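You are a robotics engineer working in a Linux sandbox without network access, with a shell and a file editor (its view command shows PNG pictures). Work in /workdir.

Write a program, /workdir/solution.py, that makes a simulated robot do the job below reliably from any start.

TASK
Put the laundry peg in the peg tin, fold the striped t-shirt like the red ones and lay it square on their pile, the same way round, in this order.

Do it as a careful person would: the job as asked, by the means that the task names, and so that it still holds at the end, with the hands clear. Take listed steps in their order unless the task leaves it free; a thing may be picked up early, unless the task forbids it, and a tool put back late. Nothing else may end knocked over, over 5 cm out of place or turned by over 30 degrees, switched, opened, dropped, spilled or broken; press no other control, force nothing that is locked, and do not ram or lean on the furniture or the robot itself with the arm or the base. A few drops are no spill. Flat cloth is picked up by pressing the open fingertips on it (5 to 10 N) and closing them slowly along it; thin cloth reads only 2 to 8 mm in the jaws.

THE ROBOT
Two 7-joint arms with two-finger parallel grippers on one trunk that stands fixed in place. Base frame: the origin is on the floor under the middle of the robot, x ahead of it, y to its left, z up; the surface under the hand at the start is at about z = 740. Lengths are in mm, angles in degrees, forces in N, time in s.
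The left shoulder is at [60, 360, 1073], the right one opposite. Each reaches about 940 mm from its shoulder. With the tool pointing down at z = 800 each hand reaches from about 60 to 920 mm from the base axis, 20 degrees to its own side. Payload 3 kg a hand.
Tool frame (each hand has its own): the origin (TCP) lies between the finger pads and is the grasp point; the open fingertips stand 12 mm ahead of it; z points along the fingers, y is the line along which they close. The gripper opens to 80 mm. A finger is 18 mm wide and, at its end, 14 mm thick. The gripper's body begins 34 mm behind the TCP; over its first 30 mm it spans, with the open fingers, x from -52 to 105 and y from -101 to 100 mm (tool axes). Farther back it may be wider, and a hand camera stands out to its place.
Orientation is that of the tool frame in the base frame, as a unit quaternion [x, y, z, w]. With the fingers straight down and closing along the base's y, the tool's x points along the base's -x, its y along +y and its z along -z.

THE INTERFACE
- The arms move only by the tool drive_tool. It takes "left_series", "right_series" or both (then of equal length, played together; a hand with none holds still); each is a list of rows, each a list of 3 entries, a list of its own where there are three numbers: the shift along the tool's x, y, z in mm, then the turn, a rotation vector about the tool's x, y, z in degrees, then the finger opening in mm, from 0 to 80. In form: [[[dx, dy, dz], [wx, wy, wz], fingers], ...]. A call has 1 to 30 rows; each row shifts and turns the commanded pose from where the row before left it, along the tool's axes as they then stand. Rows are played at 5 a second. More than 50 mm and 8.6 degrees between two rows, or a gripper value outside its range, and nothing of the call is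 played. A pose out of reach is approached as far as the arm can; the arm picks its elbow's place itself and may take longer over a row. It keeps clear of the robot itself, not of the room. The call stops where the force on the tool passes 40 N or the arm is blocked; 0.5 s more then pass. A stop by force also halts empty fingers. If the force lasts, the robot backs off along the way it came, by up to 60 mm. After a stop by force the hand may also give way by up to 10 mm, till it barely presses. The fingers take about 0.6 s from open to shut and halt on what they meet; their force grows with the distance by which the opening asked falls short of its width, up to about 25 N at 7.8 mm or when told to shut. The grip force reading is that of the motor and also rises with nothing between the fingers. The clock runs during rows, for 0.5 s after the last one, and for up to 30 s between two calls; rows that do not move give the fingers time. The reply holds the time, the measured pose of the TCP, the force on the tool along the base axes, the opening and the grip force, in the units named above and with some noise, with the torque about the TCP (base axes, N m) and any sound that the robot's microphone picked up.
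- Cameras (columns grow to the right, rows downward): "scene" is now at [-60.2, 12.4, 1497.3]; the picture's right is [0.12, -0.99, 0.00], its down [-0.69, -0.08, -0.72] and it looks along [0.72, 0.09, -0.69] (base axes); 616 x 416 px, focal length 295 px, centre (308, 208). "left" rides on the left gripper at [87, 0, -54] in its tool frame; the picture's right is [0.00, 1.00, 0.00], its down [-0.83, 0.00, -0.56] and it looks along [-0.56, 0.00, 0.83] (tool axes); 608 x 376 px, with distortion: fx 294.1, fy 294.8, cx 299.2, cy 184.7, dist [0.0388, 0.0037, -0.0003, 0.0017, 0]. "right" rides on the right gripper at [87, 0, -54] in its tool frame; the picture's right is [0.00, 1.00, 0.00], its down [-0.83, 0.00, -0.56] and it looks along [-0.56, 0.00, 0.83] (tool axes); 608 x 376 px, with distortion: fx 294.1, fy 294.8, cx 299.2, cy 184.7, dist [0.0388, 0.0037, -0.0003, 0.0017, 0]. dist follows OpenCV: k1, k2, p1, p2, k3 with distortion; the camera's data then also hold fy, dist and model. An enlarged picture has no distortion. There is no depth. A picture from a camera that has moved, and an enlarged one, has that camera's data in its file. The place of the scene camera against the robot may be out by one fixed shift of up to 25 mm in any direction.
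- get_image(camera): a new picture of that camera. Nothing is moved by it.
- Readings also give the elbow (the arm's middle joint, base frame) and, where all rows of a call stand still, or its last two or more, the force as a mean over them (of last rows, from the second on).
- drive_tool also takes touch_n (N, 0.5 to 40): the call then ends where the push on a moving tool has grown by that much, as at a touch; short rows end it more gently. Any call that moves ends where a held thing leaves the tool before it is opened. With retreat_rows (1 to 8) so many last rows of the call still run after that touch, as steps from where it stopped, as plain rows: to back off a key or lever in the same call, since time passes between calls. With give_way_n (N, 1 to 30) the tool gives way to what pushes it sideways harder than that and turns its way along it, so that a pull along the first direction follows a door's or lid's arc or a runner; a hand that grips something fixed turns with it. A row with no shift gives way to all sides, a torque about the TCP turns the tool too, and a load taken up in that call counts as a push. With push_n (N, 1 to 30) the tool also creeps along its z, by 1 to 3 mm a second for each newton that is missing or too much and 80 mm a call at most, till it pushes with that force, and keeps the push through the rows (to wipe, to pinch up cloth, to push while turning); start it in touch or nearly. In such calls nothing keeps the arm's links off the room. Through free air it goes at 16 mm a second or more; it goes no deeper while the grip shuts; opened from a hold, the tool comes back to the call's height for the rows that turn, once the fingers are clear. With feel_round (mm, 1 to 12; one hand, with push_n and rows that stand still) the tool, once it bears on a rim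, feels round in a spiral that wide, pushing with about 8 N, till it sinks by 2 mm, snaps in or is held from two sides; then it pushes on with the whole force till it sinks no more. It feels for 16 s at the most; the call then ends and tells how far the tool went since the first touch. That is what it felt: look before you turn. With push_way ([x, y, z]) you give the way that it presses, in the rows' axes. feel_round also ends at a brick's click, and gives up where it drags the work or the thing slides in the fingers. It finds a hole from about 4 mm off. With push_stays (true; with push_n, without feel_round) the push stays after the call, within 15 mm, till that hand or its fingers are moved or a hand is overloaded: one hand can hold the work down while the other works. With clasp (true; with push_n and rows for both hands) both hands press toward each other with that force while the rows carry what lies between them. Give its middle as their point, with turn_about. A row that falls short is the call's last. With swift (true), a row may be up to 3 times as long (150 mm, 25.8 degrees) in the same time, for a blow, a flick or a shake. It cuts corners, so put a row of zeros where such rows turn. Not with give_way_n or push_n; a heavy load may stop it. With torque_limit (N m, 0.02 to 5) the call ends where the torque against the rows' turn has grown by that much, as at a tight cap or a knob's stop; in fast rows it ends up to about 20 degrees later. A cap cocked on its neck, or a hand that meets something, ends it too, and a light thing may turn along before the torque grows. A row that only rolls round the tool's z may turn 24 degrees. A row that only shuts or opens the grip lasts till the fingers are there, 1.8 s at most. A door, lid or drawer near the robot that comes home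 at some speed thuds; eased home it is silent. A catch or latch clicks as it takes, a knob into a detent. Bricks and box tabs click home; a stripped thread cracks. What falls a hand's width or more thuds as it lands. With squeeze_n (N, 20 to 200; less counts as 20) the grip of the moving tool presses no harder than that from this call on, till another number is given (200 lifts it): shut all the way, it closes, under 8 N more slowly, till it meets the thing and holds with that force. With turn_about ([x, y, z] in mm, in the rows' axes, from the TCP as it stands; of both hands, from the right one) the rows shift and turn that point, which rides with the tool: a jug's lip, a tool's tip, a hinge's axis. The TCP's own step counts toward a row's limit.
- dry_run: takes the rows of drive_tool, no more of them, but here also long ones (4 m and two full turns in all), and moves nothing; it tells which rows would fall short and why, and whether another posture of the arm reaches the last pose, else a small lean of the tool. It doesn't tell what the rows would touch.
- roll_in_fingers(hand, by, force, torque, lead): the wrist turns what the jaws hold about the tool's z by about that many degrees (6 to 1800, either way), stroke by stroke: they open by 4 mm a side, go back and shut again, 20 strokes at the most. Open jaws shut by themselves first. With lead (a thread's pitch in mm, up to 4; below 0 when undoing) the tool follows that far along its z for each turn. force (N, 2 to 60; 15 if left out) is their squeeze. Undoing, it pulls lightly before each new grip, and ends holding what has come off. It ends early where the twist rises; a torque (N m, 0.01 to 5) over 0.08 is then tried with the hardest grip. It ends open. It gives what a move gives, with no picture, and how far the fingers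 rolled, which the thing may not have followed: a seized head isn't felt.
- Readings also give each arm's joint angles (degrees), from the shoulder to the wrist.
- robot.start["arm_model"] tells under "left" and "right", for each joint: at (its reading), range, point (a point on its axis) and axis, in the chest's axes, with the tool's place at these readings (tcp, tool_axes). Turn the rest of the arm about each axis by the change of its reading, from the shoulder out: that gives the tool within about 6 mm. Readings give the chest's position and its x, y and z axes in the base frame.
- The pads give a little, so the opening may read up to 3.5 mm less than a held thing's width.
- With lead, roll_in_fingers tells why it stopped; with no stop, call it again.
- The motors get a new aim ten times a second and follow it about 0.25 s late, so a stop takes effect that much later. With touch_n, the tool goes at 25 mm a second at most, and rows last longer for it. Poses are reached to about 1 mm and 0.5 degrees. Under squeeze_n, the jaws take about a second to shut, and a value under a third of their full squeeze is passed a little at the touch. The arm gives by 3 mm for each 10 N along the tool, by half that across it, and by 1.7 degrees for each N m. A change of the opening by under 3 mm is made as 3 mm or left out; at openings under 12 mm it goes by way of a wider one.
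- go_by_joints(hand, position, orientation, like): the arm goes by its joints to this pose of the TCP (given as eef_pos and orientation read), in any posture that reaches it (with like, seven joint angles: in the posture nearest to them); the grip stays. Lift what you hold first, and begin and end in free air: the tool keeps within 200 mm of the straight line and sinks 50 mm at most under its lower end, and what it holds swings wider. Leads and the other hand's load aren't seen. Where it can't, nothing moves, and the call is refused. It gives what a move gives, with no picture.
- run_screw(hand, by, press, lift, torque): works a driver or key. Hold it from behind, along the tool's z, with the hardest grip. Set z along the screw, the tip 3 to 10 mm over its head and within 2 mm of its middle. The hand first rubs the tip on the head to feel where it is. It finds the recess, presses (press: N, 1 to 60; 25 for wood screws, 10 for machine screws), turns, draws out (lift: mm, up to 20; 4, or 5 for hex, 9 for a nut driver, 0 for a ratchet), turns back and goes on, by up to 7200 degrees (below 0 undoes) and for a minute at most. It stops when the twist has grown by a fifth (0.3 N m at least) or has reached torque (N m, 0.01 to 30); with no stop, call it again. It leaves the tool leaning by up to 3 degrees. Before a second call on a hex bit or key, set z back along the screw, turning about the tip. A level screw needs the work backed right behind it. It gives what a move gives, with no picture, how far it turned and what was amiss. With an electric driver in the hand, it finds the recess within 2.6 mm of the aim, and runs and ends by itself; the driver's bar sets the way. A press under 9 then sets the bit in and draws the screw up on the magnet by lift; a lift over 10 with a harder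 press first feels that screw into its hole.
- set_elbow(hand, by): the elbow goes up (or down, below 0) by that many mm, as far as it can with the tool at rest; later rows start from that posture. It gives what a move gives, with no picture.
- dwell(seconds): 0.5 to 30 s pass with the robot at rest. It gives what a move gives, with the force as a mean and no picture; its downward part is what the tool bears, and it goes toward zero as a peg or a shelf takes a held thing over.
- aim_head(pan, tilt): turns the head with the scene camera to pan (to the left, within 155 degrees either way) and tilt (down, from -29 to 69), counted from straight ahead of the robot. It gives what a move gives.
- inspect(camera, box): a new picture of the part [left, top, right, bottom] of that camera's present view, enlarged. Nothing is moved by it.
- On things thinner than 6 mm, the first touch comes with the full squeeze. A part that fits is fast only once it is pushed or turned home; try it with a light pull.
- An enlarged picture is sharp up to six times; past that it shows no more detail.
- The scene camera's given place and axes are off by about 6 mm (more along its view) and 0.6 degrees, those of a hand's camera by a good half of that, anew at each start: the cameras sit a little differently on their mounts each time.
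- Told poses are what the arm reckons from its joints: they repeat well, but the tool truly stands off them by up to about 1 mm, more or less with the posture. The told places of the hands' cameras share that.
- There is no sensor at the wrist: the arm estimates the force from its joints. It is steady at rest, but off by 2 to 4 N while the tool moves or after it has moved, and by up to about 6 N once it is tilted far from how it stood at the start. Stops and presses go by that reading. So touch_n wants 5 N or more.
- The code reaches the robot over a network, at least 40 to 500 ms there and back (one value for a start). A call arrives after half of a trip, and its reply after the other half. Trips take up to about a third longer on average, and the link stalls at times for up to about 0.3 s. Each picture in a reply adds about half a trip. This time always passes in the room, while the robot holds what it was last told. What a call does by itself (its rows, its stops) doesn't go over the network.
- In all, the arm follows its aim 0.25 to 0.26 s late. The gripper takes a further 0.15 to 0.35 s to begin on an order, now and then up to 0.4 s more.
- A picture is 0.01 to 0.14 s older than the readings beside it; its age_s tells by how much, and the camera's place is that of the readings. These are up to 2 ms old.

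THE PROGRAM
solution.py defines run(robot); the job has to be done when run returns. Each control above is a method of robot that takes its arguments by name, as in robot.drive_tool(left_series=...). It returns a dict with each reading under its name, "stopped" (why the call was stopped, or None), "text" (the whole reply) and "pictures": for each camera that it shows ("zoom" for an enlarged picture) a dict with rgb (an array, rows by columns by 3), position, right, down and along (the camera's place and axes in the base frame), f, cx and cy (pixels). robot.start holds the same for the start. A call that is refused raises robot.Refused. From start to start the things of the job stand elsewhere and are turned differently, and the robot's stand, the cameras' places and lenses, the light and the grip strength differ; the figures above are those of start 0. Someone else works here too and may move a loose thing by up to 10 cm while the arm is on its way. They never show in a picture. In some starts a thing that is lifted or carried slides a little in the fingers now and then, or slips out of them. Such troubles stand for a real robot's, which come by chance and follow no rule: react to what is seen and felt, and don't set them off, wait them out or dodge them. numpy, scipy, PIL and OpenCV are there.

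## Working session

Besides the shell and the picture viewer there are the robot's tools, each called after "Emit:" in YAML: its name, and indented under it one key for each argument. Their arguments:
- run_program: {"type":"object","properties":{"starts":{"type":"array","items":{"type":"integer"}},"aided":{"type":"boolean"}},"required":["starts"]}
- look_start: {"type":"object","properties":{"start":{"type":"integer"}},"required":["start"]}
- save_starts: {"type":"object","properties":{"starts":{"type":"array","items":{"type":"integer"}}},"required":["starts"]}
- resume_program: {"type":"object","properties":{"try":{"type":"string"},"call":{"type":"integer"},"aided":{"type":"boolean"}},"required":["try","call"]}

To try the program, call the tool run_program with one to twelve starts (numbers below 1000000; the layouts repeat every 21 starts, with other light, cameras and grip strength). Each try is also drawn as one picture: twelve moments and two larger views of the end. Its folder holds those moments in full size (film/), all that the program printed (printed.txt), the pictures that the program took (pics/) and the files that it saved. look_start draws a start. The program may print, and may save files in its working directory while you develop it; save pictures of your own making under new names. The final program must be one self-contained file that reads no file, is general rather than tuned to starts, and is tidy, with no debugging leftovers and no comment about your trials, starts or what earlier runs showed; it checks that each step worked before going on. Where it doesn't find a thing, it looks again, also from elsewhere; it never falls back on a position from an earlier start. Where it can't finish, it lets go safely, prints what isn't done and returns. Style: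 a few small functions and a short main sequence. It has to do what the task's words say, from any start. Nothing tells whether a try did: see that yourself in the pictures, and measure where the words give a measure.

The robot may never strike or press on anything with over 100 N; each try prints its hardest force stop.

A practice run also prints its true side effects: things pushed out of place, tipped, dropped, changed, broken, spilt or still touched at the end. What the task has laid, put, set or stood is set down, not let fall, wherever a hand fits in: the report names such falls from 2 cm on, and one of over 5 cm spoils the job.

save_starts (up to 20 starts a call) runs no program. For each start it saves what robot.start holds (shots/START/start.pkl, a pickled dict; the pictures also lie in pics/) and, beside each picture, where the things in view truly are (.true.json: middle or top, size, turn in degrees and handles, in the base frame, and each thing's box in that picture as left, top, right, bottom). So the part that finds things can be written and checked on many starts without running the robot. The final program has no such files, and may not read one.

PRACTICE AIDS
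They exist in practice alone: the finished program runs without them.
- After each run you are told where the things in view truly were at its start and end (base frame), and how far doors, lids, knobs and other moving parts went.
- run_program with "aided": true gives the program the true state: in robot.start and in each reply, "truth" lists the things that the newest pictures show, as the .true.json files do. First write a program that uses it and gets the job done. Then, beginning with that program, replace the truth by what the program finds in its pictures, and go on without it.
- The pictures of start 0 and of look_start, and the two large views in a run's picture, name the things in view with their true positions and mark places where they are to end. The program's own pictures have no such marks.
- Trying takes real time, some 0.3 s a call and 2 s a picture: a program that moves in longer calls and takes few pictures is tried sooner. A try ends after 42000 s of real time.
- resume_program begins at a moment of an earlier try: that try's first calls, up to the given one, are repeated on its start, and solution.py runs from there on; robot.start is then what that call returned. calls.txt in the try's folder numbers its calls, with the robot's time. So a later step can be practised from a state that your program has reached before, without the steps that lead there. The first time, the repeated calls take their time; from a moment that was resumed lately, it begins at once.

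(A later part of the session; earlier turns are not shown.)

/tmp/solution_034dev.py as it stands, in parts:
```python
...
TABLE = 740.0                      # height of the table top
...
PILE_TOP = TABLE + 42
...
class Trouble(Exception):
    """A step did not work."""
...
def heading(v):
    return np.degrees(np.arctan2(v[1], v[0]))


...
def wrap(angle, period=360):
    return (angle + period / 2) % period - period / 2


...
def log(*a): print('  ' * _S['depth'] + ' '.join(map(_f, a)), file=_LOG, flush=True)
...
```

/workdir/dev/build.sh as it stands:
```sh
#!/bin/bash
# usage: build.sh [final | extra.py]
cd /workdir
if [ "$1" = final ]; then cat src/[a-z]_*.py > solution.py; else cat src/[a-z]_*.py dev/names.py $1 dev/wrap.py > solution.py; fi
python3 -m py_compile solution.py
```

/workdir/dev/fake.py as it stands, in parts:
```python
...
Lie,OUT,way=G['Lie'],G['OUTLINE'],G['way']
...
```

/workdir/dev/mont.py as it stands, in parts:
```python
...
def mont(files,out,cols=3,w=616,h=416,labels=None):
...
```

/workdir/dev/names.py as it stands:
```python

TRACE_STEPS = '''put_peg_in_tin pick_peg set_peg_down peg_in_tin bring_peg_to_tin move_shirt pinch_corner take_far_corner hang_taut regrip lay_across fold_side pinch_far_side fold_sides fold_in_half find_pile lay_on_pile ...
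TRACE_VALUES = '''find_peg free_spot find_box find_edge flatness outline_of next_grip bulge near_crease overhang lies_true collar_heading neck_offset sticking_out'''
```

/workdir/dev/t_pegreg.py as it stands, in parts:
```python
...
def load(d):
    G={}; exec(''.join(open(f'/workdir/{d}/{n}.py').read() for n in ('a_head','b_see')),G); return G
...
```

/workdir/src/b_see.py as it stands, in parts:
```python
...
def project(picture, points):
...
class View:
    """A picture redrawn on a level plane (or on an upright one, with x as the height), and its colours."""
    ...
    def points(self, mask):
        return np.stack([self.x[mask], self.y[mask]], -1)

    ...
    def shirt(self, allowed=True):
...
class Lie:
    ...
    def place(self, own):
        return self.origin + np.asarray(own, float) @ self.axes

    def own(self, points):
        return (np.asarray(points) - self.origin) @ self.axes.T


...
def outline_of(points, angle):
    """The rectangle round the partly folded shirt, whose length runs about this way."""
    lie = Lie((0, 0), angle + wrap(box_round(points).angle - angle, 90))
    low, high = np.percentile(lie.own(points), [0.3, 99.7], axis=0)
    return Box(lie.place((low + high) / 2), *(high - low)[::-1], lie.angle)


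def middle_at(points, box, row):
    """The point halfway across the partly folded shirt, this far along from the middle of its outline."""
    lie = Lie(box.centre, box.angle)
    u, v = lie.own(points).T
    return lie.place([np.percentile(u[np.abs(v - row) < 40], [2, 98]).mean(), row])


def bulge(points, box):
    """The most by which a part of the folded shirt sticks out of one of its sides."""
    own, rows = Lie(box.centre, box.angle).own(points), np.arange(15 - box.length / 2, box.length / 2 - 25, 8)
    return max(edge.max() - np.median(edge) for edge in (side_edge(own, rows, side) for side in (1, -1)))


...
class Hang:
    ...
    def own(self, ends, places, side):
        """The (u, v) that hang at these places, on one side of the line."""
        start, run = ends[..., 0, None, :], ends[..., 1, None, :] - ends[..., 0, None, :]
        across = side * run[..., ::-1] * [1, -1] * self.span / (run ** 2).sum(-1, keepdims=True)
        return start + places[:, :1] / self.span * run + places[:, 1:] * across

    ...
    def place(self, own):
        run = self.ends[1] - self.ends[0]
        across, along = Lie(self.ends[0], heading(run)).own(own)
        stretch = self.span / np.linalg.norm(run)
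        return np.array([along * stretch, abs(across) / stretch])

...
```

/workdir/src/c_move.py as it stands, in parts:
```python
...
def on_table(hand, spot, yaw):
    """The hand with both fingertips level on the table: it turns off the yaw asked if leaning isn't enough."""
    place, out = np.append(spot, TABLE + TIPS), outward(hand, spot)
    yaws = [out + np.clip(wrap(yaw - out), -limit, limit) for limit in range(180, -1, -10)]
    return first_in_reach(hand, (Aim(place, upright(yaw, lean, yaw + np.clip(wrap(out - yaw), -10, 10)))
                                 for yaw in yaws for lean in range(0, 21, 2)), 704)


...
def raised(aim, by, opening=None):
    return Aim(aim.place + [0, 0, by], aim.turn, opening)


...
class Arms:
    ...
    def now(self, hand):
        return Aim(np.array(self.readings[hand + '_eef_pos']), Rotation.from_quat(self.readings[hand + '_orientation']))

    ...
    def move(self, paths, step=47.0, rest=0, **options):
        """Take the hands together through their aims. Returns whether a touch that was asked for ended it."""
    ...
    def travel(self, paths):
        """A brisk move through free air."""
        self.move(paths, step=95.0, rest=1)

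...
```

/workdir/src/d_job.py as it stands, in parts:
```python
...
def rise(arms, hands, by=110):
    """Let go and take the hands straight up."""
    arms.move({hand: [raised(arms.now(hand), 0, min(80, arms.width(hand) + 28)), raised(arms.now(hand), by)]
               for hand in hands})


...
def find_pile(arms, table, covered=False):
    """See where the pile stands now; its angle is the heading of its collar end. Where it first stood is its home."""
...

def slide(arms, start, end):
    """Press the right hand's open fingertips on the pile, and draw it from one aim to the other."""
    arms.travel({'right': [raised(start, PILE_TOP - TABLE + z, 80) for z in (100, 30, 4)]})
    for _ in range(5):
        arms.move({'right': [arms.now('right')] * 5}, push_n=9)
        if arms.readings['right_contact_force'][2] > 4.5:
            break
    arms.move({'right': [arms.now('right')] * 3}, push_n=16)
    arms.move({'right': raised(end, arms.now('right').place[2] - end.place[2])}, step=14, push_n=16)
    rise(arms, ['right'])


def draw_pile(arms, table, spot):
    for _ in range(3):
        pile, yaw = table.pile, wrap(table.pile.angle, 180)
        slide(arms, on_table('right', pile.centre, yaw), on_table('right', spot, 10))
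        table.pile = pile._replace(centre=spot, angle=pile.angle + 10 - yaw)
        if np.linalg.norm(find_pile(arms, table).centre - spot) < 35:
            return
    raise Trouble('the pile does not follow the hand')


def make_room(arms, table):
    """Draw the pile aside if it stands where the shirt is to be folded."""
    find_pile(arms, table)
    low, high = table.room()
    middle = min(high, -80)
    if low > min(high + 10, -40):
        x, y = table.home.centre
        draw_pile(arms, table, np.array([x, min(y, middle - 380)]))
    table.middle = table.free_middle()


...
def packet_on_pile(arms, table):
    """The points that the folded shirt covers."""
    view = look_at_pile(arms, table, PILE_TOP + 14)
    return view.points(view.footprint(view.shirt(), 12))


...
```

```bash
cd /workdir; python3 - <<'E'
p='src/d_job.py'; s=open(p).read()
old=s[s.index("def slide(arms, start, end):"):s.index("def make_room(")]
new='''def slide(arms, start, end):
    """Press the right hand's open fingertips on the pile, and draw it from one aim toward the other."""
    arms.travel({'right': [raised(start, PILE_TOP - TABLE + z, 80) for z in (100, 30, 4)]})
    try:
        for _ in range(5):
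            arms.move({'right': [arms.now('right')] * 5}, push_n=9)
            if arms.readings['right_contact_force'][2] > 4.5:
                break
        arms.move({'right': [arms.now('right')] * 3}, push_n=16)
        arms.move({'right': raised(end, arms.now('right').place[2] - end.place[2])}, step=14, push_n=16)
    except Trouble as trouble:
        print('pile:', trouble)
    rise(arms, ['right'])


def draw_pile(arms, table, spot):
    for _ in range(4):
        start = on_table('right', table.pile.centre, wrap(table.pile.angle, 180))
        slide(arms, start, on_table('right', spot, 10))
        end = arms.now('right')
        turned = (end.turn * start.turn.inv()).as_rotvec(degrees=True)[2]
        table.pile = table.pile._replace(centre=end.place[:2], angle=table.pile.angle + turned)
        if np.linalg.norm(find_pile(arms, table).centre - spot) < 35:
            return
    raise Trouble('the pile does not follow the hand')


'''
s=s.replace(old,new); open(p,'w').write(s)
E
cat dev/fake.py | head -80
```

```text
"""Kinematic stand-in with painted pictures: catches plain bugs, checks reach and clearance."""
import pickle,sys,json,os,numpy as np,cv2,inspect
from scipy.spatial.transform import Rotation as Rot
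N=int(sys.argv[1])
os.makedirs(f'/tmp/f_start{N}',exist_ok=True); os.chdir(f'/tmp/f_start{N}')
G={'__name__':'s'}; exec(compile(open('/workdir/solution.py').read(),'/workdir/solution.py','exec'),G)
Lie,OUT,way=G['Lie'],G['OUTLINE'],G['way']
def inside(P,poly):
    poly=np.array(poly,float); m=np.zeros(P.shape[:-1],bool)
    for a,b in zip(poly,np.roll(poly,1,0)):
        m^=((a[1]>P[...,1])!=(b[1]>P[...,1]))&(P[...,0]<(b[0]-a[0])*(P[...,1]-a[1])/(b[1]-a[1]+1e-9)+a[0])
    return m
def rect(l,w): return [(-w/2,-l/2),(w/2,-l/2),(w/2,l/2),(-w/2,l/2)]
class Fake:
    class Refused(Exception): pass
    def __init__(s,n):
        s.start=pickle.load(open(f'/workdir/shots/{n}/start.pkl','rb'))
        T=json.load(open(f'/workdir/shots/{n}/pics/000_scene.true.json'))['things']
        s.st=dict(s.start); s.cams=dict(s.start['pictures']); s.count={}
        g=lambda k,d: np.array(([t['centre'][:2] for t in T if t['name'].startswith(k)] or [d])[0],float)
        s.heap=g('striped',0); s.tin=g('peg tin',(740,150)); s.pile=g('folded',(780,s.tin[1]-730)); s.peg=g('laundry',0); s.edge=s.tin[0]-226
        s.pa=[15,-28,33][n%3]; s.covered=False; s.pegheld=None; s.worst={}; s.front=n not in (0,6,13,19)
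    def where(s): return [f.function for f in inspect.stack(0)]
    def drive_tool(s,**kw):
        W=[w for w in s.where() if w in G['TRACE_STEPS'].split()]; w=W[0] if W else '-'
        for h in('left','right'):
            rows=kw.get(h+'_series')
            if not rows: continue
            assert len(rows)<=30; n=len(rows)
            p=np.array(s.st[h+'_eef_pos']);R=Rot.from_quat(s.st[h+'_orientation'])
            if 'touch_n' in kw and w=='hang_taut':
                want=510 if s.count.get('hang_taut',0)==0 else 350; yc=s.yc0; p[1]=yc+G['SIDE'][h]*want/2; rows=[]; g=0
            elif w=='hang_taut': s.yc0=(s.st['left_eef_pos'][1]+s.st['right_eef_pos'][1])/2 if h=='left' else s.yc0
            for d,r,g in rows:
                k=3 if kw.get('swift') else 1
                assert np.linalg.norm(d)<=50*k and np.linalg.norm(r)<=8.6*k and 0<=g<=80,(d,r,g)
                p=p+R.apply(d);R=R*Rot.from_rotvec(r,degrees=True)
                Q=p+R.apply([[x,y,-34] for x,y in((-30,100),(30,100),(-30,-100),(30,-100),(-52,0),(105,45),(105,-45))]); low=Q[Q[:,0]>s.edge-5,2].min(initial=9999)
                a=s.worst.setdefault(w,[0,9999]); a[0]=max(a[0],G['stretch'](h,G['Aim'](p,R))); a[1]=min(a[1],low)
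            if 'push_n' in kw: p[2]=757 if w!='slide' else 788; s.st[h+'_contact_force']=[0,0,kw['push_n']]
            if w=='slide' and 'push_n' in kw: s.pile=p[:2].copy(); s.pa=G['heading'](-R.apply([1,0,0]))
            if w=='carry_to_pile': s.covered=True
            if 'pick_peg' in W and g==0: s.pegheld=h
            if s.pegheld==h: s.peg=p[:2].copy()
            if s.pegheld==h and g>0: s.pegheld=None
            s.st[h+'_eef_pos']=p.round(1).tolist();s.st[h+'_orientation']=R.as_quat().tolist();s.st[h+'_width']=max(g,3);s.st[h+'_grasp_force']=25*(g==0)
        if w=='hang_taut' and 'touch_n' not in kw: s.yc0=(s.st['left_eef_pos'][1]+s.st['right_eef_pos'][1])/2
        s.st['time_s']=round(s.st['time_s']+n*0.2+0.7,1); s.st['pictures']={}
        return dict(s.st)
    def paint(s,c):
        H,Wd=c['rgb'].shape[:2]; u,v=np.meshgrid((np.arange(Wd)-c['cx'])/c['f'],(np.arange(H)-c['cy'])/c['f'])
        d=u[...,None]*c['right']+v[...,None]*c['down']+np.array(c['along']); o=np.array(c['position'])
        at=lambda z:(o+d*((z-o[2])/np.minimum(d[...,2:],-1e-3)))[...,:2]
        im=np.zeros((H,Wd,3),np.uint8); im[:]=(110,75,60); P=at(740)
        im[(P[...,0]>s.edge)&(P[...,0]<1300)&(P[...,1]<s.tin[1]+290)&(P[...,1]>s.tin[1]-1100)]=(170,148,70)
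        im[inside(Lie(s.tin,0).own(at(773)),rect(125,85))]=(30,70,110)
        O=Lie(s.pile,s.pa).own(at(776)); im[inside(O,rect(229,189))]=(150,70,66); im[(np.abs(np.hypot(O[...,0],O[...,1]-110)-55)<5)&(O[...,1]<108)]=(110,50,46)
        if not s.pegheld: im[inside(Lie(s.peg,20).own(at(752)),rect(80,14))]=(200,172,118)
        W=s.where(); w=[x for x in W if x in G['TRACE_STEPS'].split()]; w=w[0] if w else '-'; k=s.count[w]=s.count.get(w,0)+1
        def cloth(Q,poly,heart=False,yoke=325):
            m=inside(Q,poly); im[m]=(170,170,165); im[m&(Q[...,1]%24<9)&(Q[...,1]<yoke)]=(80,84,100)
            if heart: im[np.hypot(Q[...,0]-50,Q[...,1]-280)<13]=(190,80,75)
        L,R=(np.array(s.st[h+'_eef_pos']) for h in('left','right')); yc=s.tin[1]-330; c_=1; P=at(745)
        flat=lambda x:Lie((s.edge+x,yc-220*c_),90*c_+3)
        sl='left' if c_>0 else 'right'
        def origami(S,span,ends,heart):
            h=G['Hang'].__new__(G['Hang']); h.span=span
            for side in (1,-1):
                Q=h.own(np.array(ends,float),S.reshape(-1,2),side).reshape(S.shape); Q[S[...,1]<0]=9999; cloth(Q,OUT,heart)
        diag=[(-140,390),(140,20)][::c_]; sideh=[(170,350),(137,18)][::c_]
        if w=='take_far_corner':
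            A=L if s.st['left_width']<10 else R; sg=np.sign(A[1]-yc); l=420
            cloth(Lie(A[:2],-90*sg).own(P),[(0,0),(70,l-70),(0,l),(-70,l-70)],yoke=999)
        elif w=='hang_taut':
            X=o+d*((L[0]-o[0])/d[...,:1]); s.Ly=L[1]
            origami(np.stack([L[1]-X[...,1],L[2]-X[...,2]],-1),L[1]-R[1],diag if k==1 else sideh,k>2)
        elif w=='regrip': A=L if s.st['left_width']<10 else R; origami(np.stack([s.Ly-12-P[...,1],A[0]+40-P[...,0]],-1),485,diag,False)
        elif w in('packet_on_pile','find_pile','covers_pile'):
            if s.covered: cloth(Lie(s.pile-320*way(s.pa),s.pa).own(at(796)),[(-92,205),(92,205),(92,435),(-92,435)],True)
        elif w in('fold_sides','lay_on_pile','fold_in_half') and 'look_at_pile' not in W:
```

```bash
cd /workdir; cat > dev/x.py <<'E'

import os, time
REAL = 14500
_fold_in_half = fold_in_half
def fold_in_half(*a):
    global REAL
    REAL = max(REAL, min(18000, time.time() - _T0 + 4800))
    return _fold_in_half(*a)
_fold_and_stack = fold_and_stack
def fold_and_stack(arms, table):
    _fold_and_stack(arms, table)
    print('JOB DONE at', _S['t'], np.round(np.hstack(table.home)))
    packet_on_pile(arms, table)
E
dev/build.sh dev/x.py; for n in 0 5 8; do python3 dev/fake.py $n 2>&1 | tail -4 | cut -c1-700; done; cat > dev/t_dir.py <<'E'
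import sys,glob; sys.path.insert(0,'/workdir/dev')
from t_end import *
for f in sorted(glob.glob('/workdir/runs/0[23][48]_*/*fold_in_half.pkl')):
    pic,a,k,truth=pickle.load(open(f,'rb')); v=View(pic,*a,**k); P=v.points(v.shirt()); s=outline_of(P,90)
    if s.length<385 or abs(s.width-189)>25 or bulge(P,s)>18: continue
    L=Lie(s.centre,s.angle); a_,b_=middle_at(P,s,30-s.length/2),middle_at(P,s,s.length/2-90)
    print(f[14:],round(s.width),L.own(a_)[0].round(),L.own(b_)[0].round(),round(heading(b_-a_)-s.angle,1))
E
python3 dev/t_dir.py; ls shots/18 shots/18/pics; cat shots/18/pics/000_scene.true.json | head -c 1500
```

```text
JOB DONE at 277.9 [ 765. -340.  229.  189.   15.]
sim time 281.5
{'fold_in_half': (701, 758), 'push_pile': (553, 760)}
JOB DONE at 283.6 [ 790. -535.  229.  189.   33.]
sim time 287.0
{'fold_side': (684, 758), 'pinch_far_side': (700, 756), 'fold_in_half': (700, 758), 'push_pile': (564, 760)}
JOB DONE at 283.6 [ 782. -579.  229.  189.   33.]
sim time 287.0
{'pinch_far_side': (700, 756), 'push_pile': (576, 760)}
028_start63/v23_fold_in_half.pkl 188 1.0 -0.0 0.1
028_start66/v31_fold_in_half.pkl 182 0.0 -1.0 0.2
028_start69/v34_fold_in_half.pkl 194 1.0 2.0 -0.2
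028_start71/v39_fold_in_half.pkl 195 4.0 0.0 0.7
028_start72/v35_fold_in_half.pkl 187 -5.0 0.0 -1.1
028_start73/v27_fold_in_half.pkl 180 3.0 -0.0 0.6
028_start74/v32_fold_in_half.pkl 186 2.0 -3.0 1.0
028_start77/v21_fold_in_half.pkl 179 0.0 1.0 -0.1
028_start79/v24_fold_in_half.pkl 190 -3.0 0.0 -0.7
028_start82/v25_fold_in_half.pkl 183 4.0 -0.0 0.9
028_start83/v24_fold_in_half.pkl 182 -1.0 1.0 -0.4
034_start86/v59_fold_in_half.pkl 178 12.0 1.0 2.3
034_start88/v24_fold_in_half.pkl 179 3.0 -0.0 0.6
034_start89/v49_fold_in_half.pkl 172 4.0 -3.0 1.3
034_start92/v33_fold_in_half.pkl 165 -7.0 2.0 -1.8
034_start97/v45_fold_in_half.pkl 178 0.0 1.0 -0.1
shots/18:
pics
start.pkl

shots/18/pics:
000_left.json
000_left.png
000_left.true.json
000_right.json
000_right.png
000_right.true.json
000_scene.json
000_scene.png
000_scene.true.json
{"time_s": 0.0, "things": [{"name": "laundry peg", "centre": [371.0, -471.0, 748.0], "size": [80.0, 13.0, 17.0], "yaw": -157.0, "tilt": 0, "foot_top_z": [740.0, 757.0], "box": [357, 232, 379, 249]}, {"name": "tin", "top": [806.0, -240.0, 744.0], "size": [119.0, 79.0], "yaw": -45.0}, {"name": "striped t-shirt", "centre": [599.0, -465.0, 762.0], "corners": [[517.0, -513.0, 757.0], [677.0, -545.0, 750.0], [676.0, -362.0, 745.0], [532.0, -375.0, 755.0]], "top_z": 805.0, "own_corners": [[555.0, -432.0, 743.0], [606.0, -466.0, 742.0], [560.0, -523.0, 741.0], [680.0, -373.0, 742.0]], "lies_open": 0.22, "neck": [652.0, -489.0, 742.0], "box": [301, 180, 358, 218]}, {"name": "peg tin", "centre": [806.0, -240.0, 757.0], "size": [125.0, 85.0, 35.0], "yaw": -45.0, "tilt": 0, "foot_top_z": [740.0, 775.0], "box": [245, 168, 276, 195]}, {"name": "folded red t-shirt", "centre": [430.0, -761.0, 771.0], "size": [189.0, 229.0, 21.0], "yaw": -164.0, "tilt": 0, "foot_top_z":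 [761.0, 782.0], "box": [390, 178, 459, 226]}, {"name": "folded red t-shirt", "centre": [435.0, -753.0, 750.0], "size": [189.0, 229.0, 21.0], "yaw": -167.0, "tilt": 0, "foot_top_z": [738.0, 762.0], "box": [387, 198, 455, 230]}]}
```

View /workdir/shots/18/pics/000_scene.png

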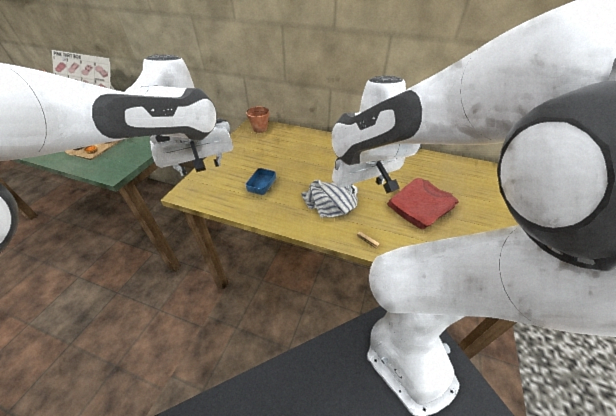

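```bash
cd /workdir; rm -rf src_038; cp -r src src_038; dev/build.sh dev/x.py; tail -c 300 solution.py
```

```text
plit():
    if _n in globals(): _traced(_n, False)
_run = run
def run(robot):
    try: (globals().get('dev_run') or _run)(robot)
    except TimeUp: log('TIME UP'); print('TIME UP')
    except Exception: log(traceback.format_exc()); print(traceback.format_exc()[-600:])
    print('sim time', _S['t'])
```

Emit:
run_program:
  starts: [210,211,212,213,215,216,217,219,220,222,223,224]
  aided: false

```text
start 210: the program ran to its end; ended at 613 s after 254 calls; force stops 0; side effects: none; picture: runs/038_start210/film.png
truly, at the start (base frame, mm): laundry peg middle [622.0, -131.0, 748.0], turned -34.0 degrees; tin top [740.0, 400.0, 744.0], turned 0.0 degrees; striped t-shirt middle [801.0, 102.0, 762.0], its own corners (two of the hem, then the upper outer ends) [[752.0, 74.0, 743.0], [804.0, 108.0, 742.0], [839.0, 43.0, 741.0], [747.0, 213.0, 742.0]], the middle of its top edge [843.0, 141.0, 742.0], 22% lying open; folded red t-shirt middle [763.0, -340.0, 771.0], turned -64.0 degrees; folded red t-shirt middle [760.0, -340.0, 750.0], turned -67.0 degrees; peg tin middle [740.0, 400.0, 757.0], turned 0.0 degrees
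truly, at the end (base frame, mm): laundry peg middle [722.0, 399.0, 752.0], turned 0.0 degrees; tin top [740.0, 400.0, 744.0], turned 0.0 degrees; striped t-shirt middle [763.0, -332.0, 798.0], its own corners (two of the hem, then the upper outer ends) [[787.0, -235.0, 785.0], [828.0, -379.0, 797.0], [867.0, -309.0, 795.0], [784.0, -250.0, 799.0]], the middle of its top edge [862.0, -261.0, 780.0], 30% lying open
JOB DONE at 606.7 [ 765. -337.  229.  189.   26.]
sim time 613.3

start 211: the program ran to its end; ended at 583 s after 264 calls; force stops 0; side effects: none; picture: runs/038_start211/film.png
truly, at the start (base frame, mm): laundry peg middle [690.0, -282.0, 748.0], turned -3.0 degrees; tin top [740.0, 250.0, 744.0], turned 0.0 degrees; striped t-shirt middle [721.0, -50.0, 762.0], its own corners (two of the hem, then the upper outer ends) [[670.0, -72.0, 743.0], [725.0, -44.0, 742.0], [752.0, -112.0, 741.0], [679.0, 66.0, 742.0]], the middle of its top edge [767.0, -15.0, 742.0], 22% lying open; peg tin middle [740.0, 250.0, 757.0], turned 0.0 degrees; folded red t-shirt middle [835.0, -435.0, 771.0], turned -78.0 degrees; folded red t-shirt middle [834.0, -426.0, 750.0], turned -80.0 degrees
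truly, at the end (base frame, mm): laundry peg middle [706.0, 252.0, 752.0], turned -5.0 degrees; tin top [723.0, 254.0, 744.0], turned -5.0 degrees; striped t-shirt middle [834.0, -429.0, 794.0], its own corners (two of the hem, then the upper outer ends) [[895.0, -340.0, 786.0], [932.0, -480.0, 789.0], [900.0, -423.0, 796.0], [883.0, -352.0, 790.0]], the middle of its top edge [948.0, -407.0, 783.0], 29% lying open
JOB DONE at 576.6 [ 836. -433.  229.  189.   12.]
sim time 583.0

start 212: the program ran to its end; ended at 323 s after 158 calls; force stops 0; side effects: none; picture: runs/038_start212/film.png
truly, at the start (base frame, mm): laundry peg middle [671.0, -229.0, 748.0], turned -78.0 degrees; tin top [740.0, 250.0, 744.0], turned 0.0 degrees; striped t-shirt middle [708.0, -58.0, 762.0], its own corners (two of the hem, then the upper outer ends) [[653.0, -63.0, 743.0], [714.0, -53.0, 742.0], [720.0, -127.0, 741.0], [704.0, 65.0, 742.0]], the middle of its top edge [763.0, -39.0, 742.0], 22% lying open; peg tin middle [740.0, 250.0, 757.0], turned 0.0 degrees; folded red t-shirt middle [773.0, -421.0, 771.0], turned -74.0 degrees; folded red t-shirt middle [771.0, -413.0, 750.0], turned -77.0 degrees
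truly, at the end (base frame, mm): laundry peg middle [722.0, 252.0, 752.0], turned 180.0 degrees; tin top [740.0, 250.0, 744.0], turned 0.0 degrees; striped t-shirt middle [768.0, -432.0, 797.0], its own corners (two of the hem, then the upper outer ends) [[824.0, -358.0, 790.0], [838.0, -452.0, 783.0], [827.0, -419.0, 810.0], [803.0, -357.0, 805.0]], the middle of its top edge [882.0, -400.0, 783.0], 28% lying open
JOB DONE at 317.3 [ 772. -424.  229.  189.   17.]
sim time 322.7

start 213: the program ran to its end; ended at 407 s after 169 calls; force stops 0; side effects: none; picture: runs/038_start213/film.png
truly, at the start (base frame, mm): laundry peg middle [604.0, -81.0, 748.0], turned 130.0 degrees; tin top [740.0, 350.0, 744.0], turned 0.0 degrees; striped t-shirt middle [737.0, 79.0, 762.0], its own corners (two of the hem, then the upper outer ends) [[695.0, 44.0, 743.0], [740.0, 86.0, 742.0], [785.0, 28.0, 741.0], [665.0, 179.0, 742.0]], the middle of its top edge [773.0, 125.0, 742.0], 22% lying open; peg tin middle [740.0, 350.0, 757.0], turned 0.0 degrees; folded red t-shirt middle [870.0, -389.0, 771.0], turned -118.0 degrees; folded red t-shirt middle [868.0, -380.0, 750.0], turned -121.0 degrees
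truly, at the end (base frame, mm): laundry peg middle [722.0, 349.0, 752.0], turned 180.0 degrees; tin top [740.0, 350.0, 744.0], turned 0.0 degrees; striped t-shirt middle [862.0, -394.0, 790.0], its own corners (two of the hem, then the upper outer ends) [[942.0, -323.0, 749.0], [885.0, -475.0, 785.0], [927.0, -411.0, 785.0], [971.0, -350.0, 783.0]], the middle of its top edge [977.0, -454.0, 767.0], 34% lying open
JOB DONE at 401.6 [ 866. -388.  229.  189.  -28.]
sim time 406.7

start 215: the program ran to its end; ended at 645 s after 302 calls; force stops 0; side effects: none; picture: runs/038_start215/film.png
truly, at the start (base frame, mm): laundry peg middle [833.0, -294.0, 748.0], turned 168.0 degrees; tin top [790.0, 200.0, 744.0], turned 0.0 degrees; striped t-shirt middle [782.0, -70.0, 762.0], its own corners (two of the hem, then the upper outer ends) [[728.0, -84.0, 743.0], [787.0, -65.0, 742.0], [804.0, -136.0, 741.0], [758.0, 51.0, 742.0]], the middle of its top edge [833.0, -43.0, 742.0], 22% lying open; peg tin middle [790.0, 200.0, 757.0], turned 0.0 degrees
truly, at the end (base frame, mm): laundry peg middle [773.0, 201.0, 752.0], turned -180.0 degrees; tin top [790.0, 200.0, 744.0], turned 0.0 degrees; striped t-shirt middle [782.0, -541.0, 794.0], its own corners (two of the hem, then the upper outer ends) [[824.0, -432.0, 753.0], [846.0, -610.0, 791.0], [837.0, -541.0, 804.0], [837.0, -466.0, 793.0]], the middle of its top edge [901.0, -519.0, 772.0], 32% lying open
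shirt: the sides are not folded neatly
shirt: the table is not in view
JOB DONE at 642.0 [ 783. -539.  229.  189.    9.]
sim time 645.3

start 216: the program ran to its end; ended at 468 s after 190 calls; force stops 0; side effects: none; picture: runs/038_start216/film.png
truly, at the start (base frame, mm): laundry peg middle [717.0, -52.0, 748.0], turned 0.0 degrees; tin top [790.0, 400.0, 744.0], turned 0.0 degrees; striped t-shirt middle [731.0, 33.0, 763.0], its own corners (two of the hem, then the upper outer ends) [[673.0, 31.0, 742.0], [737.0, 36.0, 742.0], [735.0, -38.0, 751.0], [736.0, 156.0, 741.0]], the middle of its top edge [787.0, 46.0, 742.0], 22% lying open; folded red t-shirt middle [754.0, -358.0, 771.0], turned -104.0 degrees; folded red t-shirt middle [752.0, -356.0, 750.0], turned -107.0 degrees
truly, at the end (base frame, mm): laundry peg middle [772.0, 401.0, 752.0], turned 0.0 degrees; tin top [790.0, 400.0, 744.0], turned 0.0 degrees; striped t-shirt middle [734.0, -377.0, 797.0], its own corners (two of the hem, then the upper outer ends) [[807.0, -312.0, 794.0], [775.0, -434.0, 790.0], [795.0, -389.0, 805.0], [751.0, -336.0, 787.0]], the middle of its top edge [859.0, -407.0, 783.0], 30% lying open
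JOB DONE at 462.7 [ 747. -360.  229.  189.  -13.]
sim time 468.1

start 217: the program ran to its end; ended at 614 s after 273 calls; force stops 0; side effects: none; picture: runs/038_start217/film.png
truly, at the start (base frame, mm): laundry peg middle [664.0, -202.0, 748.0], turned -179.0 degrees; tin top [740.0, 350.0, 744.0], turned 0.0 degrees; striped t-shirt middle [735.0, 8.0, 762.0], its own corners (two of the hem, then the upper outer ends) [[693.0, -28.0, 743.0], [737.0, 15.0, 742.0], [784.0, -41.0, 741.0], [659.0, 106.0, 741.0]], the middle of its top edge [768.0, 55.0, 742.0], 22% lying open; folded red t-shirt middle [741.0, -358.0, 771.0], turned -84.0 degrees; folded red t-shirt middle [741.0, -352.0, 750.0], turned -87.0 degrees; peg tin middle [740.0, 350.0, 757.0], turned 0.0 degrees
truly, at the end (base frame, mm): laundry peg middle [721.0, 352.0, 752.0], turned 180.0 degrees; tin top [740.0, 350.0, 744.0], turned 0.0 degrees; striped t-shirt middle [725.0, -346.0, 795.0], its own corners (two of the hem, then the upper outer ends) [[796.0, -248.0, 756.0], [817.0, -397.0, 783.0], [768.0, -335.0, 809.0], [773.0, -280.0, 803.0]], the middle of its top edge [835.0, -331.0, 783.0], 27% lying open
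JOB DONE at 598.2 [ 737. -354.  229.  189.    6.]
sim time 613.8

start 219: the program ran to its end; ended at 312 s after 154 calls; force stops 0; side effects: none; picture: runs/038_start219/film.png
truly, at the start (base frame, mm): laundry peg middle [794.0, -301.0, 748.0], turned -29.0 degrees; tin top [740.0, 250.0, 744.0], turned 0.0 degrees; striped t-shirt middle [702.0, -75.0, 762.0], its own corners (two of the hem, then the upper outer ends) [[653.0, -102.0, 743.0], [706.0, -69.0, 742.0], [739.0, -135.0, 741.0], [652.0, 37.0, 742.0]], the middle of its top edge [746.0, -38.0, 742.0], 22% lying open; peg tin middle [740.0, 250.0, 757.0], turned 0.0 degrees; folded red t-shirt middle [759.0, -486.0, 771.0], turned -69.0 degrees; folded red t-shirt middle [756.0, -482.0, 750.0], turned -72.0 degrees
truly, at the end (base frame, mm): laundry peg middle [714.0, 251.0, 752.0], turned -1.0 degrees; tin top [733.0, 251.0, 744.0], turned -2.0 degrees; striped t-shirt middle [760.0, -483.0, 796.0], its own corners (two of the hem, then the upper outer ends) [[795.0, -412.0, 787.0], [815.0, -512.0, 785.0], [806.0, -477.0, 795.0], [783.0, -421.0, 792.0]], the middle of its top edge [878.0, -434.0, 776.0], 29% lying open
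JOB DONE at 308.4 [ 764. -484.  229.  189.   21.]
sim time 312.4

start 220: the program ran to its end; ended at 683 s after 319 calls; force stops 0; side effects: yd tee is still touched; picture: runs/038_start220/film.png
truly, at the start (base frame, mm): laundry peg middle [578.0, -137.0, 748.0], turned 104.0 degrees; tin top [740.0, 300.0, 744.0], turned 0.0 degrees; striped t-shirt middle [762.0, -1.0, 762.0], its own corners (two of the hem, then the upper outer ends) [[725.0, -43.0, 743.0], [763.0, 6.0, 742.0], [817.0, -45.0, 741.0], [675.0, 87.0, 742.0]], the middle of its top edge [790.0, 50.0, 742.0], 22% lying open; peg tin middle [740.0, 300.0, 757.0], turned 0.0 degrees; folded red t-shirt middle [842.0, -396.0, 771.0], turned -92.0 degrees; folded red t-shirt middle [841.0, -395.0, 750.0], turned -95.0 degrees
truly, at the end (base frame, mm): laundry peg middle [723.0, 302.0, 752.0], turned -180.0 degrees; tin top [740.0, 300.0, 744.0], turned 0.0 degrees; striped t-shirt middle [659.0, 76.0, 776.0], its own corners (two of the hem, then the upper outer ends) [[663.0, -5.0, 741.0], [671.0, -157.0, 741.0], [667.0, 39.0, 741.0], [638.0, 195.0, 782.0]], the middle of its top edge [628.0, 216.0, 772.0], 29% lying open; peg tin middle [740.0, 300.0, 757.0], turned 0.0 degrees; folded red t-shirt middle [841.0, -395.0, 750.0], turned -95.0 degrees; folded red t-shirt middle [842.0, -396.0, 771.0], turned -92.0 degrees
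peg: it slipped out of the fingers
shirt: the sides are not folded neatly
TIME UP
sim time 683.3

start 222: the program ran to its end; ended at 376 s after 183 calls; force stops 0; side effects: none; picture: runs/038_start222/film.png
truly, at the start (base frame, mm): laundry peg middle [746.0, -308.0, 748.0], turned -165.0 degrees; tin top [740.0, 150.0, 744.0], turned 0.0 degrees; striped t-shirt middle [686.0, -159.0, 762.0], its own corners (two of the hem, then the upper outer ends) [[635.0, -182.0, 743.0], [690.0, -154.0, 742.0], [717.0, -222.0, 741.0], [644.0, -44.0, 742.0]], the middle of its top edge [732.0, -125.0, 742.0], 22% lying open; peg tin middle [740.0, 150.0, 757.0], turned 0.0 degrees
truly, at the end (base frame, mm): laundry peg middle [736.0, 148.0, 752.0], turned 180.0 degrees; tin top [740.0, 150.0, 744.0], turned 0.0 degrees; striped t-shirt middle [830.0, -603.0, 791.0], its own corners (two of the hem, then the upper outer ends) [[858.0, -500.0, 762.0], [901.0, -673.0, 783.0], [889.0, -607.0, 800.0], [849.0, -489.0, 741.0]], the middle of its top edge [955.0, -609.0, 757.0], 34% lying open
peg: it slipped out of the fingers
JOB DONE at 371.4 [ 828. -605.  229.  189.    8.]
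sim time 375.6

start 223: the program ran to its end; ended at 337 s after 165 calls; force stops 0; side effects: none; picture: runs/038_start223/film.png
truly, at the start (base frame, mm): laundry peg middle [761.0, -152.0, 748.0], turned -54.0 degrees; tin top [740.0, 350.0, 744.0], turned 0.0 degrees; striped t-shirt middle [767.0, 52.0, 762.0], its own corners (two of the hem, then the upper outer ends) [[716.0, 30.0, 743.0], [771.0, 58.0, 742.0], [798.0, -10.0, 741.0], [725.0, 168.0, 742.0]], the middle of its top edge [813.0, 87.0, 742.0], 22% lying open; peg tin middle [740.0, 350.0, 757.0], turned 0.0 degrees; folded red t-shirt middle [813.0, -328.0, 771.0], turned -74.0 degrees; folded red t-shirt middle [812.0, -320.0, 750.0], turned -77.0 degrees
truly, at the end (base frame, mm): laundry peg middle [722.0, 345.0, 752.0], turned 180.0 degrees; tin top [740.0, 350.0, 744.0], turned 0.0 degrees; striped t-shirt middle [810.0, -329.0, 796.0], its own corners (two of the hem, then the upper outer ends) [[842.0, -238.0, 786.0], [864.0, -365.0, 783.0], [889.0, -303.0, 793.0], [856.0, -247.0, 790.0]], the middle of its top edge [934.0, -290.0, 773.0], 30% lying open
JOB DONE at 331.4 [ 812. -329.  229.  189.   17.]
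sim time 337.2

start 224: the program ran to its end; ended at 322 s after 164 calls; force stops 0; side effects: none; picture: runs/038_start224/film.png
truly, at the start (base frame, mm): laundry peg middle [621.0, -143.0, 748.0], turned 26.0 degrees; tin top [740.0, 350.0, 744.0], turned 0.0 degrees; striped t-shirt middle [722.0, 32.0, 762.0], its own corners (two of the hem, then the upper outer ends) [[673.0, 5.0, 743.0], [726.0, 38.0, 742.0], [759.0, -28.0, 741.0], [672.0, 144.0, 742.0]], the middle of its top edge [766.0, 69.0, 742.0], 22% lying open; peg tin middle [740.0, 350.0, 757.0], turned 0.0 degrees; folded red t-shirt middle [767.0, -380.0, 771.0], turned -90.0 degrees; folded red t-shirt middle [766.0, -378.0, 750.0], turned -92.0 degrees
truly, at the end (base frame, mm): laundry peg middle [722.0, 350.0, 752.0], turned 0.0 degrees; tin top [740.0, 350.0, 744.0], turned 0.0 degrees; striped t-shirt middle [761.0, -364.0, 794.0], its own corners (two of the hem, then the upper outer ends) [[858.0, -265.0, 757.0], [827.0, -407.0, 800.0], [827.0, -364.0, 794.0], [813.0, -286.0, 785.0]], the middle of its top edge [873.0, -355.0, 783.0], 28% lying open
JOB DONE at 316.3 [ 766. -374.  229.  189.    0.]
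sim time 321.9
```

```bash
cd /workdir; cat dev/t_all.py; ls runs/038_start210 | tail -20
```

```text
import sys,glob; sys.path.insert(0,'/workdir/dev')
from t_end import *
ims,labs=[],[]
for d in sys.argv[1:]:
    for f in sorted(glob.glob(d+'/*packet_on_pile.pkl')): ims.append(end(f)); labs.append(f.split('/')[1][4:]+' '+f.split('/')[2][:3])
mont(ims,'/workdir/pics/end.png',6,333,333,labs)
v41_find_pile.pkl
v41_find_pile.png
v42_lay_on_pile.pkl
v42_lay_on_pile.png
v43_packet_on_pile.pkl
v43_packet_on_pile.png
v44_packet_on_pile.pkl
v44_packet_on_pile.png
v45_packet_on_pile.pkl
v45_packet_on_pile.png
v46_packet_on_pile.pkl
v46_packet_on_pile.png
v47_packet_on_pile.pkl
v47_packet_on_pile.png
v48_packet_on_pile.pkl
v48_packet_on_pile.png
v49_find_pile.pkl
v49_find_pile.png
v50_packet_on_pile.pkl
v50_packet_on_pile.png
```

```bash
cd /workdir; cat > dev/t_last.py <<'E'
import sys,glob,re; sys.path.insert(0,'/workdir/dev')
from t_end import *
def pile_of(d,upto):
    p=None
    for l in open(d+'/log.txt'):
        m=re.search(r'< find_pile \(\[([-\d.]+), ([-\d.]+)\],229.00,189.00,([-\d.]+)\)',l)
        if m: p=(np.array([float(m[1]),float(m[2])]),float(m[3]))
        if upto in l: break
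    return p
def top(f,c,ang,level=790,R=175,res=0.7):
    pic,a,k,truth=pickle.load(open(f,'rb'))
    L=Lie(c,ang); v,u=np.meshgrid(np.arange(R,-R,-res),np.arange(-R,R,res),indexing='ij')
    P=L.place(np.stack([u,v],-1)); col,row=project(pic,np.dstack([P,np.full(u.shape,level)]))
    im=cv2.remap(pic['rgb'],col.astype(np.float32),row.astype(np.float32),cv2.INTER_CUBIC)[...,::-1].copy()
    px=lambda u,v:(int((u+R)/res),int((R-v)/res))
    for g,colr in((0,(0,255,255)),(25,(0,0,255))):
        for su in(-1,1):
            for sv in(-1,1): cv2.drawMarker(im,px(su*(94.5+g),sv*(114.5+g)),colr,cv2.MARKER_CROSS,14,1)
    return im
if __name__=='__main__':
    ims,labs=[],[]
    for d in sorted(glob.glob(sys.argv[1])):
        F=sorted(glob.glob(d+'/*packet_on_pile.pkl'))
        for f in (F if len(sys.argv)>2 else F[-1:]):
            n=f.split('/')[-1][:3]; ims.append(top(f,*pile_of(d,n+'_packet'))); labs.append(d.split('/')[-1][4:]+' '+n)
    if len(sys.argv)>2: mont(ims,'/workdir/pics/end.png',6,333,333,labs)
    else: mont(ims,'/workdir/pics/end.png',4,500,500,labs)
E
python3 dev/t_last.py 'runs/038_*'
```

```text
(no output)
```

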